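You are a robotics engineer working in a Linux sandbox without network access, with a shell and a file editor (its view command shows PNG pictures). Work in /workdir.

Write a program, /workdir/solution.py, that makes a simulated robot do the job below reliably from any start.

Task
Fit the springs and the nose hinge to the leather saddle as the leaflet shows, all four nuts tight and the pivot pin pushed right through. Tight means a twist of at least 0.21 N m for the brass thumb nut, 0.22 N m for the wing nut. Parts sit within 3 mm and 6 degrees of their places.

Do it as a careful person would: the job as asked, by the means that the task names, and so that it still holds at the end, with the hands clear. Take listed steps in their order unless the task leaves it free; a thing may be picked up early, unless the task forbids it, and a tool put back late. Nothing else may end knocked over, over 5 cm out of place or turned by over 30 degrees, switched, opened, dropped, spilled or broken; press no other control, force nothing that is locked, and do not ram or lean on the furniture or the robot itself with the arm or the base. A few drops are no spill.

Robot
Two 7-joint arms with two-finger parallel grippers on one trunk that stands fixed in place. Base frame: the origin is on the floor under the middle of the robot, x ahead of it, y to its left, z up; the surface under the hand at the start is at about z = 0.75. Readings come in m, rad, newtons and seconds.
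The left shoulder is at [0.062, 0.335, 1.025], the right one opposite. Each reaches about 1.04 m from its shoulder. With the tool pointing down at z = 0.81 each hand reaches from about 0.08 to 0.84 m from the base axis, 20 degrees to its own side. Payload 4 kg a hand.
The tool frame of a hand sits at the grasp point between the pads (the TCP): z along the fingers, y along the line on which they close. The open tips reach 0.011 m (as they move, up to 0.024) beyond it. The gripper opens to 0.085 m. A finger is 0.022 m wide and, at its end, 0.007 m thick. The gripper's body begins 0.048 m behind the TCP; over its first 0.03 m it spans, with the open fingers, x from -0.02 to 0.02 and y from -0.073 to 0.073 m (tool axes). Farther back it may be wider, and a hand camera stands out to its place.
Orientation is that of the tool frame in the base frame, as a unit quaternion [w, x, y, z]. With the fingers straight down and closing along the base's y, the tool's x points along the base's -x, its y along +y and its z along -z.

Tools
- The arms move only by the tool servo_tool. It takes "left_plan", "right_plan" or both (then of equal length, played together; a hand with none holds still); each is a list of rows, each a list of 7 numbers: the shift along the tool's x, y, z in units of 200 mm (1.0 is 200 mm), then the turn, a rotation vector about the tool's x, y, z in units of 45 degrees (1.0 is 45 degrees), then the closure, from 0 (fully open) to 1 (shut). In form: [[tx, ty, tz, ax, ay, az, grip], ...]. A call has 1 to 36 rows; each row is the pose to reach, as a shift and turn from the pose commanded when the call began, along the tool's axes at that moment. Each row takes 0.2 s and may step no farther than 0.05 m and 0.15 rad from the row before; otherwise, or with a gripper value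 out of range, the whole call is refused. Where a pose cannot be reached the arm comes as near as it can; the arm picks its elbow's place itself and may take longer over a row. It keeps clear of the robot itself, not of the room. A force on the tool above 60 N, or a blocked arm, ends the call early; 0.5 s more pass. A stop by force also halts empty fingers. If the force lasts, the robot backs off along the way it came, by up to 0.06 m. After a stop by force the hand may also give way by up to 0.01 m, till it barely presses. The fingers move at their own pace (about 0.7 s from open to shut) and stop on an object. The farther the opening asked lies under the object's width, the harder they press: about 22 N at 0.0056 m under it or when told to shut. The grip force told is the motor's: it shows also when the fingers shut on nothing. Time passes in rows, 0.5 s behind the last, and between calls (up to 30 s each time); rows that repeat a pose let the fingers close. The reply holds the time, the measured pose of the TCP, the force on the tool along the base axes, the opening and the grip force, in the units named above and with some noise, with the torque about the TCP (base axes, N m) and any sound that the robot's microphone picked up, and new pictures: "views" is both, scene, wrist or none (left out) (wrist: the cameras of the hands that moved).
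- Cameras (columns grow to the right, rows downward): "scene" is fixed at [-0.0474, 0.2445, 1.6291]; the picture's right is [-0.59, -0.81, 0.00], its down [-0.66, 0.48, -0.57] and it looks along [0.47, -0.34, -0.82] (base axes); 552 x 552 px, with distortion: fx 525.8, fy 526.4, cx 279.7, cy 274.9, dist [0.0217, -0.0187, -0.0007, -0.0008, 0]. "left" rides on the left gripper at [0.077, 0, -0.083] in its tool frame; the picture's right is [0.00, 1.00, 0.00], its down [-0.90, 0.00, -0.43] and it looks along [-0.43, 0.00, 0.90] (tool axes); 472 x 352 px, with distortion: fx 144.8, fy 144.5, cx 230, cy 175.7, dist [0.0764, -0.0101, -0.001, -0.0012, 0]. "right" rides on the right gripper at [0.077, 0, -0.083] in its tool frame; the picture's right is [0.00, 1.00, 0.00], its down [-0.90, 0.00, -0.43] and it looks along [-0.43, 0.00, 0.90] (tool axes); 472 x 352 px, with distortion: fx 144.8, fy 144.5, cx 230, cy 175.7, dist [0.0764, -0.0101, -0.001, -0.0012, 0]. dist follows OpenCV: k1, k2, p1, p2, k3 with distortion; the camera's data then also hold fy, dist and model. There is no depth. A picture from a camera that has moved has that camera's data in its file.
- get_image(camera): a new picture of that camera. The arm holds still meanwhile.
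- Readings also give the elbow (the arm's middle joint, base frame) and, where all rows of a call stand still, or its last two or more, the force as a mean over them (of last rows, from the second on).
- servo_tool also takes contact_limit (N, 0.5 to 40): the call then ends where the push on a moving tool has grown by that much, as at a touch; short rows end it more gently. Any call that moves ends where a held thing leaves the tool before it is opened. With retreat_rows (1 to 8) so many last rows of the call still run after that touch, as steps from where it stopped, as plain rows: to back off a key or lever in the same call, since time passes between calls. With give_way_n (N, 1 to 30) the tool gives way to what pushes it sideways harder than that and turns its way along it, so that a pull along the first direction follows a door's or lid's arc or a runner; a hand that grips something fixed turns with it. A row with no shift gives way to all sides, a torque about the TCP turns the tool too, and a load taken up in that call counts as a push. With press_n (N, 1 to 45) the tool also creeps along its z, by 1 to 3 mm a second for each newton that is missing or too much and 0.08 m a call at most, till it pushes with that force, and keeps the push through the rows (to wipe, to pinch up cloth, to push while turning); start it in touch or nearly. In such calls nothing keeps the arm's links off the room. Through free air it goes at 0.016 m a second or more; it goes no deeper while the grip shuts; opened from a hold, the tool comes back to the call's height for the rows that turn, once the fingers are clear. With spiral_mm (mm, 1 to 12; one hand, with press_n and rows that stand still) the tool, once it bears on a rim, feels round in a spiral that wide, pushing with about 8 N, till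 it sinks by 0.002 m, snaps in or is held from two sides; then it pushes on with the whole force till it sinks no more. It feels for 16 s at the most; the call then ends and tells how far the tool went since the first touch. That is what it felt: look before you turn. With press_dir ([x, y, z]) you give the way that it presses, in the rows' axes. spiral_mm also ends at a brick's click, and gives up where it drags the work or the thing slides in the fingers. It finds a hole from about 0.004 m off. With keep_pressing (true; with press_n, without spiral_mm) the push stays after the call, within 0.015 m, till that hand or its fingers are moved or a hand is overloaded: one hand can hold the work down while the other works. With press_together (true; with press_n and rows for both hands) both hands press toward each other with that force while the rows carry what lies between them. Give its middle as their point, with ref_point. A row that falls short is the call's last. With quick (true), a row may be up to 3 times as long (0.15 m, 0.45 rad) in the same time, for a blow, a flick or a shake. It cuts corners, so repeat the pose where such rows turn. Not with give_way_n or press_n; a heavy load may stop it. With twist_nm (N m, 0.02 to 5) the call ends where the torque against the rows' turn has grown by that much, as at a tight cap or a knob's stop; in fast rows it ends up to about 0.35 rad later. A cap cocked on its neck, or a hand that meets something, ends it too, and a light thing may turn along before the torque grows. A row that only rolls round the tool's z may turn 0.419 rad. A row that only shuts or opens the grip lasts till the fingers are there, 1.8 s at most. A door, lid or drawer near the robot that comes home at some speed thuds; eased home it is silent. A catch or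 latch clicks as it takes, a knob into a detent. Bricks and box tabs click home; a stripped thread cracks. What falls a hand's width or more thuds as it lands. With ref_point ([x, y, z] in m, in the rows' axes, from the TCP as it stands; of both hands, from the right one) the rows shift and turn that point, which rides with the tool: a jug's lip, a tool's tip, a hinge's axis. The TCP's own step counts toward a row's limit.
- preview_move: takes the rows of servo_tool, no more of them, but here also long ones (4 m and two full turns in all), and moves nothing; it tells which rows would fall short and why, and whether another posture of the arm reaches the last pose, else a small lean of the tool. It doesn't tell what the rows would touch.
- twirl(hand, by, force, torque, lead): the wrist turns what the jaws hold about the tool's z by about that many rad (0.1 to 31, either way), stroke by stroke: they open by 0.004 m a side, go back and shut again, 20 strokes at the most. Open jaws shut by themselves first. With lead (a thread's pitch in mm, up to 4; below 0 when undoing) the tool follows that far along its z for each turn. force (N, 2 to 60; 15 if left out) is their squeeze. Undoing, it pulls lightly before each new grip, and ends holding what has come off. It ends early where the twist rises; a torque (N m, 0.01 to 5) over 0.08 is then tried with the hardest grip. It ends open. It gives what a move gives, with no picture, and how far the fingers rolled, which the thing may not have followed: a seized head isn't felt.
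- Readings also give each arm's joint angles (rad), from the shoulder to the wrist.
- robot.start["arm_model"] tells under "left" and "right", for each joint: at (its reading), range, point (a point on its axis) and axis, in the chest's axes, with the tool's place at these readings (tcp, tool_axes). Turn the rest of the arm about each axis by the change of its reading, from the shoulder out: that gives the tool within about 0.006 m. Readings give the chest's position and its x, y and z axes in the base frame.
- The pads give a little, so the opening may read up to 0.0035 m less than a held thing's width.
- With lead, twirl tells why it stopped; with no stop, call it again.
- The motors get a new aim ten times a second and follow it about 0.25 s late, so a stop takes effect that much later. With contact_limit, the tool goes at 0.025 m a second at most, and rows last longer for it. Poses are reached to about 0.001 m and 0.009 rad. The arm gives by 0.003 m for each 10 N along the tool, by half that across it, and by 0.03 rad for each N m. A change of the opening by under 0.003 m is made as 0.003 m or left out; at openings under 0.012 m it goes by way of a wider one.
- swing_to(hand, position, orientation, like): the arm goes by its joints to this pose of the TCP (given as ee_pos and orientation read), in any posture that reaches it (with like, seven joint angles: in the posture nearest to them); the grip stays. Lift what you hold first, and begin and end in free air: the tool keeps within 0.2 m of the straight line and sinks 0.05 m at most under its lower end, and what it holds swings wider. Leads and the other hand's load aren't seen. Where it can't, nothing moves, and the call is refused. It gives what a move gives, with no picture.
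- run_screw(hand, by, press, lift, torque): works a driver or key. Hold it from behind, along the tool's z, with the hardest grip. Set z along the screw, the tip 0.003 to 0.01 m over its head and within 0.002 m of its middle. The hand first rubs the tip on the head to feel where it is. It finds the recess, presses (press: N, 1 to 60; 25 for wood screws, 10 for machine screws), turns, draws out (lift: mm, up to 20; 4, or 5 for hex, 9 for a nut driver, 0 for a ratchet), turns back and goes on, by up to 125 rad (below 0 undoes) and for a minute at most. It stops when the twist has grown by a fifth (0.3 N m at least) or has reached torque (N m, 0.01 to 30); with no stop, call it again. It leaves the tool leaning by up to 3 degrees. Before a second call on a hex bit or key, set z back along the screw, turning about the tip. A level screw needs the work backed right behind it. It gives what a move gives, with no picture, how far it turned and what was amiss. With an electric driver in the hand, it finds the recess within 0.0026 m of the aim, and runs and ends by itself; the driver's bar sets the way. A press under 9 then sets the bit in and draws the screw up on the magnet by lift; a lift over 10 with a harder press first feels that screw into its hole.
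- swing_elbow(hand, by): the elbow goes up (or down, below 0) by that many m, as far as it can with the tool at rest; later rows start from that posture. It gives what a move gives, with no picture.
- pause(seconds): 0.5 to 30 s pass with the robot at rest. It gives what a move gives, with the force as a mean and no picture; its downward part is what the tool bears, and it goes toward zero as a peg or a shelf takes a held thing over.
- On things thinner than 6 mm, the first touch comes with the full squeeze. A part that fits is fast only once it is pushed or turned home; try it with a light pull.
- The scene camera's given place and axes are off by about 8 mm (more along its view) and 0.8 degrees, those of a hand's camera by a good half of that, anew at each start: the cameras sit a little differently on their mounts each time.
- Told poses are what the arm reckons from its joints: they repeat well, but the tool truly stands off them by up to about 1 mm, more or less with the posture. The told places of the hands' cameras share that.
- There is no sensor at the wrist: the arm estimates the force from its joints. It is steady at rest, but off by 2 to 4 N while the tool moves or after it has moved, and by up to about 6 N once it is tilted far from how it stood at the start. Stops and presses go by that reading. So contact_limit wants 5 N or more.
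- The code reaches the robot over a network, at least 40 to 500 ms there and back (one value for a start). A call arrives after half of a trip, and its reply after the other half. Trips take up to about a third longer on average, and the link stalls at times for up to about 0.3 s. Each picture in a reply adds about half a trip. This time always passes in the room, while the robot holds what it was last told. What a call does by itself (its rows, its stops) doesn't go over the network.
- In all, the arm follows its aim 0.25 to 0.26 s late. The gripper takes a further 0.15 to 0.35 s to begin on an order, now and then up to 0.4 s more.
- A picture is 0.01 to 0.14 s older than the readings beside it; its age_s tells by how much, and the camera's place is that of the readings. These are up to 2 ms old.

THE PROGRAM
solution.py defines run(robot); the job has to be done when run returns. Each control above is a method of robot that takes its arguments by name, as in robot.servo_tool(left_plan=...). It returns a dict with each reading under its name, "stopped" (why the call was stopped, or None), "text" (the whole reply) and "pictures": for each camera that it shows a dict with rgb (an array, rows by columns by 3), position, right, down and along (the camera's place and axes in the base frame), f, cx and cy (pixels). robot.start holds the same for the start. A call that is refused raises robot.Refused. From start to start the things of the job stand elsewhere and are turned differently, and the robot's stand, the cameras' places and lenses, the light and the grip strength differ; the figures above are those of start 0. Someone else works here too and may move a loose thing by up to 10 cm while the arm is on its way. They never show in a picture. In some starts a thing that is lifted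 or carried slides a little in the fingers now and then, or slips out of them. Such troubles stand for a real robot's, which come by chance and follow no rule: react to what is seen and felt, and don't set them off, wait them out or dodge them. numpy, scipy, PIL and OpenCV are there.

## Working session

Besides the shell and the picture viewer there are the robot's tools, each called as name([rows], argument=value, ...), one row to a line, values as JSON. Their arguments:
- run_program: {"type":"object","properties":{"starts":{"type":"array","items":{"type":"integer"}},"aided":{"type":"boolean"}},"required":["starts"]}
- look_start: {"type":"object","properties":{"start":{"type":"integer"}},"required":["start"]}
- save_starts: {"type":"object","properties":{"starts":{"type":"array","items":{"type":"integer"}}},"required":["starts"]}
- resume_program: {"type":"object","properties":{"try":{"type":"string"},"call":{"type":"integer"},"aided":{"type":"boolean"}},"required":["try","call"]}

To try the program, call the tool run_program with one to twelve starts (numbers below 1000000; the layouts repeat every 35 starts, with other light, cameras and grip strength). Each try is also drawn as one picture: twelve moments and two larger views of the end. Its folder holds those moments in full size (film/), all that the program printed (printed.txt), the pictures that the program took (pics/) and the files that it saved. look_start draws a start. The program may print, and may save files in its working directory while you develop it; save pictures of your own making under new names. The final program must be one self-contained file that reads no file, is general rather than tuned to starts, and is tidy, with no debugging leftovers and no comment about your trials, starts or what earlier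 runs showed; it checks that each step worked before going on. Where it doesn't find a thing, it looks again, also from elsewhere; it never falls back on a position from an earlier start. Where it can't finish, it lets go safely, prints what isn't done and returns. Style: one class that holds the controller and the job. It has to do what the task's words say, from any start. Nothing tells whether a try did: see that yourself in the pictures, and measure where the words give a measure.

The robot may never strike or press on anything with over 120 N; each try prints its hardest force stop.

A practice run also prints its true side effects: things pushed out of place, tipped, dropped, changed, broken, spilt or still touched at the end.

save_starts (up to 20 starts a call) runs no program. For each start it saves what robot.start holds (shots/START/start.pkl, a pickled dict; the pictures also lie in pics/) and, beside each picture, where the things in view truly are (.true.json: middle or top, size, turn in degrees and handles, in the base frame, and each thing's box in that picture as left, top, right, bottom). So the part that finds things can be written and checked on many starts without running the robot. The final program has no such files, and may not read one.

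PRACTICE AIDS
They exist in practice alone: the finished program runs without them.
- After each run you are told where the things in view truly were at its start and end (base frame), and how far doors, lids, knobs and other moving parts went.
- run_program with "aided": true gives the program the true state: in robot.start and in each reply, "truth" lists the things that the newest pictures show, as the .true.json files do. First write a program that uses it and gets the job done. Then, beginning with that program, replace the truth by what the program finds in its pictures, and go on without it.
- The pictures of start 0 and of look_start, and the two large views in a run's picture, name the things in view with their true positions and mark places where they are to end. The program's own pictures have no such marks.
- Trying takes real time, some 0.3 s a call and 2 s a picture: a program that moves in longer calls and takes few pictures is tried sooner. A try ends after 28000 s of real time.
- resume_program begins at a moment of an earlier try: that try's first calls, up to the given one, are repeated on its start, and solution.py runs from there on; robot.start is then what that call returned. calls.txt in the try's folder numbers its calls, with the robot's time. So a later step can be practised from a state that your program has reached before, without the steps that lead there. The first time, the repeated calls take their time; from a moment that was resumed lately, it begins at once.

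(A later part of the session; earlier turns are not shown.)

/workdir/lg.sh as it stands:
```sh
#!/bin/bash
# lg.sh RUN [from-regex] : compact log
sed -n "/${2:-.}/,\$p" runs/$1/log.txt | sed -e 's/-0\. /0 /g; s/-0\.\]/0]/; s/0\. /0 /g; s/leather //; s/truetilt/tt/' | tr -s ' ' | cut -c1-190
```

```bash
cd /workdir && wc -l src/*.py && ./lg.sh 055_start187 'SEAT 0' | head -60
```

```text
   206 src/a_geom.py
   150 src/b_parts.py
   168 src/c_arm.py
   519 src/d_vision.py
   311 src/e_plan.py
   723 src/f_job.py
  2077 total
44 94 SEAT 0 washer on the rear nose stud real 236
54 140 pinpoint washer 0.61 [440.8 155.5 769.8] tilt 0 roll 0 err[ 0.8 0.5 -0.2] tt 0 pic 17
54 140 plan washer left seat tilt 0/0 cost -17 spare 14 fall 8 w28
59 152 push take short -0.0 calls 1 [-1.4 -0.7 1.6]
61 156 held 25.5 42.4
65 162 inhand [-0.9 -1. 0.2 1. ] pic 19
65 162 saddle [ 0.3 0.1 0 ]
68 174 push peck short -0.2 calls 2 [-2.1 -0.1 0.3]
71 177 fit is_seated 0.19 [ 0.6 1. 2.3 -2.4 -0.2 -0.1] pic 20
71 177 SEAT 1 washer on the front nose stud real 304
82 193 pinpoint washer 0.63 [375.7 155.6 769.4] tilt 0 roll 0 err[ 0.7 0.6 -0.6] tt 0 pic 23
82 193 plan washer left seat tilt 0/0 cost -17 spare 14 fall 8 w28
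87 210 push take short -0.0 calls 1 [-0.9 0.6 1.5]
89 214 held 27.6 42.8
93 219 inhand [-1. 1. 0.3 0.2] pic 25
93 219 saddle [-0.2 -1. 0 ]
96 232 push peck short -0.6 calls 2 [-1.1 0 0.6]
99 234 fit is_seated 0.51 [-0.8 0.4 -1. -1. 0.5 0 ] pic 26
99 234 SEAT 2 spacer on the rear nose stud real 362
110 262 pinpoint spacer 0.57 [308.4 158.4 755.5] tilt 0 roll 0 err[0.4 0.4 0.5] tt 0 pic 29
110 262 plan spacer left seat tilt 0/0 cost 1 spare 14 fall 4 w16
115 280 push take short 0.2 calls 1 [-1.9 0.5 0.5]
119 287 held 17.7 42.5
123 293 inhand [ 0.8 -0.6 -0.6 0.9] pic 31
123 293 saddle [ 0 1.1 0 ]
126 305 push peck short 0.2 calls 2 [ 0.2 -0.2 0.8]
129 308 fit is_seated 0.13 [-1. -0.2 0.9 -2. 3.5 0 ] pic 32
129 308 SEAT 3 spacer on the front nose stud real 459
140 327 pinpoint spacer 0.59 [664.3 418. 755.5] tilt 0 roll 0 err[0.3 0 0.5] tt 0 pic 35
140 327 plan spacer left seat tilt 0/0 cost 1 spare 14 fall 4 w16
145 341 push take short -0.2 calls 1 [-1.1 0.4 0.5]
147 344 held 17.2 42.9
154 355 inhand None pic 37
154 355 saddle [ 0.5 -0.7 0 ]
157 364 push peck short 20.8 calls 2 [-2.4 1.7 0.3]
160 371 push peck short 0.1 calls 1 [-1.2 1.4 1. ]
163 374 fit is_seated 0.19 [ 0 -0.7 0.5 2.1 0 -0.1] pic 38
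163 374 SEAT 4 nose hinge on the nose studs real 528
174 395 pinpoint nose hinge 0.56 [ 481. -409.9 782.6] tilt 0 roll 0 err[0 0.1 0.6] tt 0 pic 41
174 395 plan nose hinge right seat tilt 0/0 cost -9 spare 14 fall 0 w38
179 407 push take short 0.4 calls 1 [0.4 0.2 1.5]
181 410 held 38.0 43.3
187 419 inhand [ 0.1 -0.2 0.1 0.1] pic 43
187 419 saddle [-0.5 0.5 0 ]
191 432 push peck short 2.3 calls 3 [-1. 1.6 -0.4]
197 438 fit is_seated 0.60 [-1.5 0.4 -0.1 -0.3 -0.8 -0.3] pic 44
197 438 SEAT 5 wing nut on the front nose stud real 595
208 453 pinpoint wing nut 0.51 [ 485. -330 770.5] tilt 0 roll 0 pic 47
208 453 plan wing nut right seat tilt 0/0 cost -3 spare 14 fall 0 w16
213 468 push take short -0.4 calls 1 [ 0.1 -0.5 1. ]
215 472 held 16.9 43.0
219 489 inhand [0.4 1.3 0.2 1.8] pic 49
219 489 saddle [-0.1 0.2 0 ]
222 495 push peck short 7.1 calls 2 [-0.5 0.9 0.3]
226 501 push peck short 4.4 calls 2 [0.6 1.7 1.7]
273 629 stop servo_tool stopped in row 28 (right hand): the torque grew by the amount asked; the commanded pose is now the measured one
276 633 wrench True 3 0.58
278 636 SEAT 6 wing nut on the rear nose stud real 892
289 656 pinpoint wing nut 0.53 [ 305.9 -309.6 758.3] tilt 90 roll -0 pic 52
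299 678 pinpoint wing nut 0.50 [ 307. -308.8 758.5] tilt 90 roll -1 pic 55
```

```bash
cd /workdir && cat src/f_job.py | sed -n 1,380p
```

```text
# ---------------------------------------------------------------- the job

SURVEY = [(-90, 20, -130), (-50, -10, -40), (-70, 50, 60), (-170, 210, 90), (30, 230, 90), (30, 430, 90), (-170, 430, 90)]
CLOSE_UPS = [(-80, 60), (-80, -60), (0, 0)]
PECKS = [0 * X] + [apply(turn(Z, degrees), ring * MM * X) for ring in (1, 2, 3) for degrees in range(0, 360, 60 // ring)]
ATTEMPTS, SEARCHES = 26, 5


class SaddleFitter:
    """Drives both arms through the leaflet. A step that goes wrong raises RuntimeError and is then tried anew."""

    def __init__(self, robot):
        self.robot, self.readings = robot, robot.start
        self.setbacks = (RuntimeError, ValueError, robot.Refused)
        self.seats, self.things, self.decoys, self.outline = leaflet_steps(), [], [], None
        self.arms = [Record(**vars(arm_figures(robot.start, side)), opening=FULL_OPENING, load=None, parked=False,
                            slipping=False, mount=np.eye(4), grey=np.ones(3), saddle=None) for side in SIDES]
        for arm in self.arms:
            arm.aim = self.measured(arm)

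    # ------------------------------------------------------------ single moves

    def reading(self, arm, name):
        return np.array(self.readings[f'{arm.side}_{name}'])

    def joints(self, arm):
        return np.degrees(self.reading(arm, 'joint angles')) * arm.signs

    def measured(self, arm):
        pose = shift(self.reading(arm, 'ee_pos'))
        pose[:3, :3] = Rotation.from_quat(np.roll(self.reading(arm, 'orientation'), -1)).as_matrix()
        return pose

    def take_in(self, arm, reply, aim):
        """Notes a reply and the pose that the hand now holds; returns whether the call ran to its end."""
        self.readings, arm.parked = reply, False
        give = 8 + 0.5 * np.linalg.norm(self.reading(arm, 'contact_force'))
        astray = np.abs(step_between(aim, self.measured(arm))).max() > give
        arm.aim = self.measured(arm) if reply['stopped'] or astray else aim
        arm.slipping = 'left the tool' in (reply['stopped'] or '')
        if arm.slipping:
            self.readings = self.robot.pause(seconds=1)
        if arm.load and self.reading(arm, 'grip_width') < 2 * MM:
            part, arm.load = arm.load.part, None
            part.pose, part.lost = shift(*arm.aim[:2, 3], TABLE), True
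            raise RuntimeError(f'the {part.kind.name} slipped out of the fingers')
        if astray and not reply['stopped']:
            raise RuntimeError(f'the {arm.side} hand did not get where it was sent')
        return not reply['stopped']

    def play(self, arm, steps, openings, **limits):
        rows = [[*(step / [200, 200, 200, 45, 45, 45]).tolist(), float(np.clip(1 - opening / FULL_OPENING, 0, 1))]
                for step, opening in zip(np.array(steps), openings)]
        reply = self.robot.servo_tool(**{f'{arm.side}_plan': rows}, **limits)
        begin, arm.opening = arm.aim, openings[-1]
        arrived = self.take_in(arm, reply, begin @ nudge(steps[-1]))
        if "on the row's line" in (reply['stopped'] or ''):
            way = steps[-1][:3]
            arm.aim = begin @ nudge(steps[-1] * (step_between(begin, arm.aim)[:3] @ way) / max(way @ way, 1e-6))
        return arrived

    def glide(self, arm, step, stride=45, sweep=8, **limits):
        """Makes a step in even rows of at most stride mm and sweep degrees; returns whether nothing stopped it."""
        begin, step = arm.aim, np.array(step, float)
        count = int(np.ceil(max(np.linalg.norm(step[:3]) / stride, np.linalg.norm(step[3:]) / sweep, 1)))
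        for done in range(0, count, 36):
            steps = [np.r_[step_between(arm.aim, begin @ nudge(step * i / count))[:3], step[3:] * (i - done) / count]
                     for i in range(done + 1, min(done + 36, count) + 1)]
            if not self.play(arm, steps, [arm.opening] * len(steps), **limits):
                return False
        return True

    def move(self, arm, pose, stride=20):
        while np.abs(step := step_between(arm.aim, pose)).max() > 0.05 and not self.glide(arm, step, stride):
            if not arm.slipping:
                raise RuntimeError(f'the {arm.side} hand was stopped on its way')

    def push(self, arm, pose, stride=1, stops=30):
        """Feels the way to a pose in a straight line, going on after stops that give way; returns how far short it stays."""
        way, short = unit(pose[:3, 3] - arm.aim[:3, 3]), np.inf
        for _ in range(stops):
            arrived = self.glide(arm, step_between(arm.aim, pose), stride, contact_limit=5)
            before, short = short, (pose[:3, 3] - self.measured(arm)[:3, 3]) @ way
            if arrived or before - short < 0.3 * MM:
                break
        return short

    def peck(self, arm, above, below):
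        """A push from one pose to another. Stops let the hand creep aside, so its aim is first drawn to its reading."""
        self.move(arm, above, 5)
        arm.aim = arm.aim @ nudge(step_between(arm.aim, self.measured(arm)) / 2)
        return self.push(arm, below)

    def set_opening(self, arm, opening):
        if opening != arm.opening:
            self.play(arm, np.zeros((1, 6)), [opening])
        return self.reading(arm, 'grip_width')

    def roll(self, arm, pose, sense, sweep=23, **limits):
        """Turns the hand about its own axis, in one sense, to the bearing and the height of a pose."""
        change = inverse(arm.aim) @ pose
        degrees = (sense * heading(change[:, 0]) + 55) % 360 - 55
        return degrees < 1 or self.glide(arm, [0, 0, change[2, 3] / MM, 0, 0, sense * degrees], sweep=sweep, **limits)

    def turn_joints(self, arm, joints, pose, splits=3):
        """Goes evenly by the joints, in stages where the curve is too wide for one call; returns whether it got there."""
        orientation = np.roll(Rotation.from_matrix(pose[:3, :3]).as_quat(), 1)
        try:
            reply = self.robot.swing_to(hand=arm.side, position=pose[:3, 3].tolist(), orientation=orientation.tolist(),
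                                        like=np.radians(joints * arm.signs).tolist())
        except self.robot.Refused:
            halfway = (self.joints(arm) + joints) / 2
            return (splits > 0 and self.turn_joints(arm, halfway, tool_at(arm, halfway), splits - 1)
                    and self.turn_joints(arm, joints, pose, splits - 1))
        if self.take_in(arm, reply, pose):
            return True
        if arm.slipping:
            return self.turn_joints(arm, joints, pose, splits)
        raise RuntimeError(f'the {arm.side} arm was stopped on its way')

    # ------------------------------------------------------------ getting about

    def scene(self, arm, *but):
        """Everything on the table, where this arm knows it to be."""
        but = [id(thing) for thing in (*but, arm.load and arm.load.part)]
        fitted = [(SADDLE, np.eye(4))] + [(seat.kind, seat.pose) for seat in self.seats if seat.filled]
        return ([thing for thing in self.things if id(thing) not in but and not thing.lost]
                + [Record(kind=part_kind, pose=arm.saddle @ pose, loose=False) for part_kind, pose in fitted])

    def is_clear(self, arm, path, points, margin):
        return all(room_round(pose, self.reading(arm, 'grip_width'), points, arm.load) > margin for pose in path)

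    def travel(self, arm, pose, roll_room=0):
        """Takes the hand to a pose; where there is no direct way, the hand is held plumb in between."""
        if self.swing(arm, pose, roll_room):
            return
        for each in (arm.aim, pose):
            between = reachable(arm, raised(plumb(each), TABLE + 0.25 - each[2, 3]))
            if between is not None:
                self.swing(arm, between)
        if not self.swing(arm, pose, roll_room):
            raise RuntimeError(f'the {arm.side} arm finds no free way')

    def swing(self, arm, pose, roll_room=0):
        """Takes the hand to a pose on the lowest way that clears everything; returns whether there was one."""
        points, step = cloud_of(self.scene(arm)), step_between(arm.aim, pose)
        if (np.linalg.norm(step[:3]) < 200 and np.linalg.norm(step[3:]) < 25 and not roll_room
                and self.is_clear(arm, line(arm.aim, pose, 8), points, 0.02)):
            self.move(arm, pose)
            return True
        for level in np.arange(min(arm.aim[2, 3], pose[2, 3]), TABLE + 0.45, 0.025):
            begin, end = at_level(arm, arm.aim, level), at_level(arm, pose, level, roll_room)
            goal = posture(arm, end, roll_room)
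            if goal is None or not self.is_clear(arm, [begin, *line(begin, end, 16)], points, 0.03):
                continue
            self.move(arm, begin, 30)
            path = [tool_at(arm, each) for each in np.linspace(self.joints(arm), goal, 40)]
            wrist_flips = goal[5] * self.joints(arm)[5] < 0
            if not self.is_clear(arm, path, points, 0.045 if wrist_flips else 0.024):
                continue
            if not self.turn_joints(arm, goal, end):
                return False
            self.move(arm, pose, 12)
            return True
        return False

    def park(self, arm):
        if not arm.parked:
            self.travel(arm, tool_pose([0.33, 0.58 * SIDES[arm.side], TABLE + 0.27], 90 * SIDES[arm.side]))
            arm.parked = True

    def make_room_for(self, arm):
        for other in self.arms:
            if other is not arm:
                self.park(other)

    # ------------------------------------------------------------ looking

    def look(self, arm):
        picture = self.robot.get_image(camera=arm.side)['pictures'][arm.side]
        arm.view = hand_view(picture, arm, self.measured(arm), self.reading(arm, 'grip_width'))
        return arm.view

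    def look_from(self, arm, poses):
        """Pictures from the given tool poses, or from as near above them as there is room."""
        self.make_room_for(arm)
        points, views = cloud_of(self.scene(arm)), []
        for pose in poses:
            options = (reachable(arm, raised(pose, lift)) for lift in np.arange(0, 0.25, 0.02))
            pose = next((each for each in options
                         if each is not None and room_round(each, FULL_OPENING, points) > 0.032), None)
            if pose is not None:
                self.travel(arm, pose)
                self.play(arm, np.zeros((1, 6)), [FULL_OPENING])
                views.append(self.look(arm))
        if not views:
            raise RuntimeError(f'the {arm.side} hand finds no place to look from')
        return views

    def look_at(self, arm, point, height=0.1, spin=0):
        yaw = heading(point - arm.shoulder) + spin
        return self.look_from(arm, [tool_pose(point + height * Z, yaw) @ shift(x * MM, y * MM, 0) for x, y in CLOSE_UPS])

    def look_over(self, arm, stations, spin=0):
        side = SIDES[arm.side]
        eyes = [tool_pose([x * MM, y * MM * side, 0.225], (yaw + spin) * side) for x, y, yaw in stations]
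        return self.look_from(arm, [arm.saddle @ eye @ shift(-0.077 * X) for eye in eyes])

    def learn_camera(self, arm):
        """Finds how the hand's camera sits and where the saddle is; returns the pictures taken for that."""
        for spin in (0, 30, -30):
            views = self.look_over(arm, SURVEY[:3], spin)
            outcome = calibrate(views, arm.saddle) or calibrate(views, rough_saddle(views))
            if outcome:
                arm.mount, arm.saddle = outcome
                arm.grey = colour_cast(views, arm.saddle)
                return [hand_view(view.picture, arm, view.tool, view.opening) for view in views]
        raise RuntimeError('the saddle is not to be seen')

    def survey(self):
        """Finds the saddle and all that lies round it."""
        views = [hand_view(self.robot.start['pictures'][arm.side], arm, arm.aim, FULL_OPENING) for arm in self.arms]
        saddle, views = rough_saddle(views), []
        for arm in self.arms:
            arm.saddle = saddle
        for arm in self.arms:
            views += self.learn_camera(arm) + self.look_over(arm, SURVEY[3:])
        self.take_stock(views)
        for spin in (30, -30):
            if sum(thing.kind in (LEAFLET, BOARD) for thing in self.things) < 3:
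                self.survey_again(spin)
        self.outline = cv2.convexHull(np.float32(cloud_of(self.scene(self.arms[0]))[1:, :2]))[:, 0]

    def take_stock(self, views):
        """Keeps the loose things that are still in their places, and seeks the others on the table and on the saddle."""
        wanted = [LEAFLET, BOARD, BOARD] + [seat.kind for seat in self.seats if not seat.filled]
        earlier, self.things = self.things, [thing for thing in self.things if thing.kind is PEG]
        for thing in earlier:
            near = best_views(views, middle_of(thing)) or views
            if thing.kind in wanted and not thing.lost and fit(thing.kind, thing.pose, near, [2] * 6).score > 0.25:
                wanted.remove(thing.kind)
                self.things.append(thing)
        known, (x, y) = self.scene(self.arms[0]), self.arms[0].saddle[:2, 3]
        found = search_all(views, (x - 0.35, x + 0.3, y - 0.6, y + 0.6), wanted, known + self.decoys, on_saddle=bool(earlier))
        self.decoys = self.decoys if found else []
        self.things += [thing_at(each.kind, each.pose) for each in found]
        boards = [thing for thing in self.things if thing.kind is BOARD]
        if boards:
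            self.things.append(thing_at(RAILS, find_rails(views, boards).pose))

    def survey_again(self, spin):
        views = []
        for arm in self.arms:
            views += self.look_over(arm, SURVEY[:1], spin)
            self.track_saddle(arm, views[-1])
            views += self.look_over(arm, SURVEY[1:], spin)
        self.take_stock(views)

    def track_saddle(self, arm, view):
        """Brings the saddle's pose up to date; a hand that sees too little of it looks again from higher up."""
        before, saddle = arm.saddle, refine_saddle(view, arm.saddle)
        if saddle is None:
            self.move(arm, at_level(arm, arm.aim, TABLE + 0.27))
            view = self.look(arm)
            saddle = refine_saddle(view, rough_saddle([view]))
        if saddle is None:
            raise RuntimeError('the saddle is not to be seen')
        for each in self.arms:
            each.saddle = saddle @ np.linalg.inv(before) @ each.saddle

    def locate(self, arm, part, spin):
        """Measures a part and its neighbours from close by; a part that is gone is first sought round its last place."""
        if part.lost:
            views = self.look_at(arm, np.r_[middle_of(part)[:2], TABLE], 0.2, spin)
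            found = search_all(views, around(middle_of(part), 0.17), [part.kind], self.scene(arm, part))
            if not found or found[0].score < 0.25:
                self.things = [thing for thing in self.things if thing is not part]
                raise RuntimeError(f'the {part.kind.name} is nowhere near its last place')
            part.pose, part.lost = found[0].pose, False
        views = self.look_at(arm, middle_of(part), 0.1, spin)
        for thing in self.things:
            near = np.linalg.norm(middle_of(thing) - middle_of(part)) < 0.1 + thing.kind.radius
            if near and thing is not part and (thing.kind.grips or thing.kind is BOARD) and not thing.lost:
                seen = fit(thing.kind, thing.pose, views, (2, 2, 1, 1, 1, 3) if thing.loose else (3, 3, 0.01, 0.01, 0.01, 1))
                thing.pose = seen.pose if seen.score > 0.2 else thing.pose
        others = self.scene(arm, part)
        lookalikes = [thing for thing in others if thing.kind.grips or thing.kind is LEAFLET]
        found = pinpoint(part, [masking(view, lookalikes) for view in views], others)
        if found.score < 0.2 or len(part.failed_picks) >= (3 if found.score < 0.35 else 6):
            part.lost, part.failed_picks = True, []
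            self.decoys.append(thing_at(DECOY, shift(middle_of(part))))
            raise RuntimeError(f'the {part.kind.name} is no longer where it was')
        part.steady = part.doubted and np.linalg.norm(middle_of(found) - middle_of(part)) < 5 * MM
        part.pose, part.doubted = found.pose, False

    def is_seated(self, arm, seat, views):
        """Whether pictures show a part at its seat. A flat part may hang a little askew on its stud till the nut comes down."""
        others = [thing for thing in self.scene(arm) if thing.kind.grips and not thing.loose]
        views = [masking(view, others) for view in views]
        goal = arm.saddle @ seat.pose
        seen = max((best_spin(seat.kind, goal @ shift(short * MM * Z), views, (1, 1, 2, 3, 3, 3))
                    for short in ((0, 6, 9, 12) if seat.kind is PIN else [0])), key=score_of)
        x, y, z = (apply(inverse(goal), middle_of(seen)) - seat.kind.middle) / MM
        highest, steepest = (6, 10) if seat.kind in (WASHER, SPACER, CUP, BAR) else (3, 6)
        return (seen.score > 0.12 and np.hypot(x, y) < (5 if seat.kind is PIN else 3.2) and -3 < z < highest
                and angle_between(seen.pose[:3, 2], goal[:3, 2]) < steepest)

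    def look_at_seat(self, seat, spin=0):
        arm = seat.arm
        views = self.look_at(arm, apply(arm.saddle @ seat.pose, seat.kind.middle), 0.1, spin)
        self.track_saddle(arm, max(views, key=lambda view: len(rivets_seen(view, arm.saddle)[0])))
        return views

    def measure_clevis(self, spin):
        """Tightening turns the hinge a little on its studs; the seats in its clevis go along with it."""
        hinge, block, pin = (seat for seat in self.seats if seat.kind in (HINGE, BLOCK, PIN))
        arm = block.arm = self.arm_nearest((self.arms[0].saddle @ block.pose)[:3, 3])
        views = self.look_at_seat(block, spin)
        views = [masking(view, [thing for thing in self.scene(arm) if thing.kind is WING_NUT]) for view in views]
        pivot = arm.saddle @ shift(*np.mean(NOSE_STUDS, 0) * MM, 0)
        seen = max((fit(HINGE, pivot @ turn(Z, yaw) @ inverse(pivot) @ arm.saddle @ hinge.pose, views, (1, 1, 0.5, 0.3, 0.3, 1),
                        (1.5, 1.5, 1.5)) for yaw in range(-2, 3)), key=score_of)
        if seen.score < 0.2:
            raise RuntimeError('the hinge is not to be made out')
        change = slid(hinge.pose, step_between(arm.saddle @ hinge.pose, seen.pose)[[0, 1, 5]]) @ inverse(hinge.pose)
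        for seat in (hinge, block, pin):
            seat.pose = change @ seat.pose

    # ------------------------------------------------------------ handling parts

    def best_plan(self, part, goals_for, seat, favourite, ignored):
        plans = [plan_transfer(arm, part, goals_for(arm), self.scene(arm, part, *ignored), seat) for arm in self.arms]
        return min(filter(None, plans), key=lambda plan: plan.cost + 30 * (plan.arm is not favourite), default=None)

    def plan_for(self, part, seat, favourite, ignored=()):
        """A way to bring a part to its seat or, failing that, to lay it down so that it is handier or out of the way."""
        plan = seat and self.best_plan(part, lambda arm: seat_goals(arm, seat), seat, favourite, ignored)
        if plan:
            return plan
        others, upright = self.scene(favourite, part), stance(part.kind)
        able = [arm for arm in self.arms if seat and reaches_seat(arm, seat, self.scene(arm, part))] or self.arms
        halfway = [(turn(Y, 78), self.arms)] if part.pose[2, 2] < -0.3 and not part.kind.reversible else []
        for attitude, arms in ((upright, able), (upright, self.arms), *halfway, (part.pose, self.arms)):
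            if not plan:
                spots = free_spots(part.kind, others, self.outline, arms, middle_of(part), 0 if seat else 0.1)
                goals = handy_goals(part.kind, resting_goals(part.kind, attitude, spots), others, arms)
                plan = self.best_plan(part, lambda arm: goals, None, favourite, ignored)
        return plan

    def arm_nearest(self, point):
        return min(self.arms, key=lambda arm: np.linalg.norm(point - arm.shoulder))

    def prepare(self, part, seat, spin):
        """Looks at a part with the hand that is to take it, and plans; returns None if no hand can."""
        arm = self.arm_nearest(middle_of(part))
        plan = None if part.lost else self.plan_for(part, seat, arm)
        for _ in self.arms:
            arm = plan.arm if plan else arm
            self.locate(arm, part, spin)
            plan = self.plan_for(part, seat, arm)
            if not plan or plan.arm is arm:
                break
        return plan

    def free_up(self, part, seat, spin):
        """Moves the neighbour that keeps the hands from a part or, failing that, pushes the part into the open."""
        arm = self.arm_nearest(middle_of(part))
        neighbours = neighbours_of(part, self.scene(arm, part))
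        unhindered = neighbours and self.plan_for(part, seat, arm, neighbours)
        if unhindered:
            hand = hand_at(unhindered.hold.width + unhindered.spare).in_view
            plan = self.prepare(min(neighbours, key=lambda each: gap_to(hand, unhindered.pick, cloud_of([each]))), None, spin)
            if plan:
                return self.carry_out(plan)
        self.shove(arm, part)

    def shove(self, arm, part):
        """Pushes or tugs a part a little way over the table."""
```

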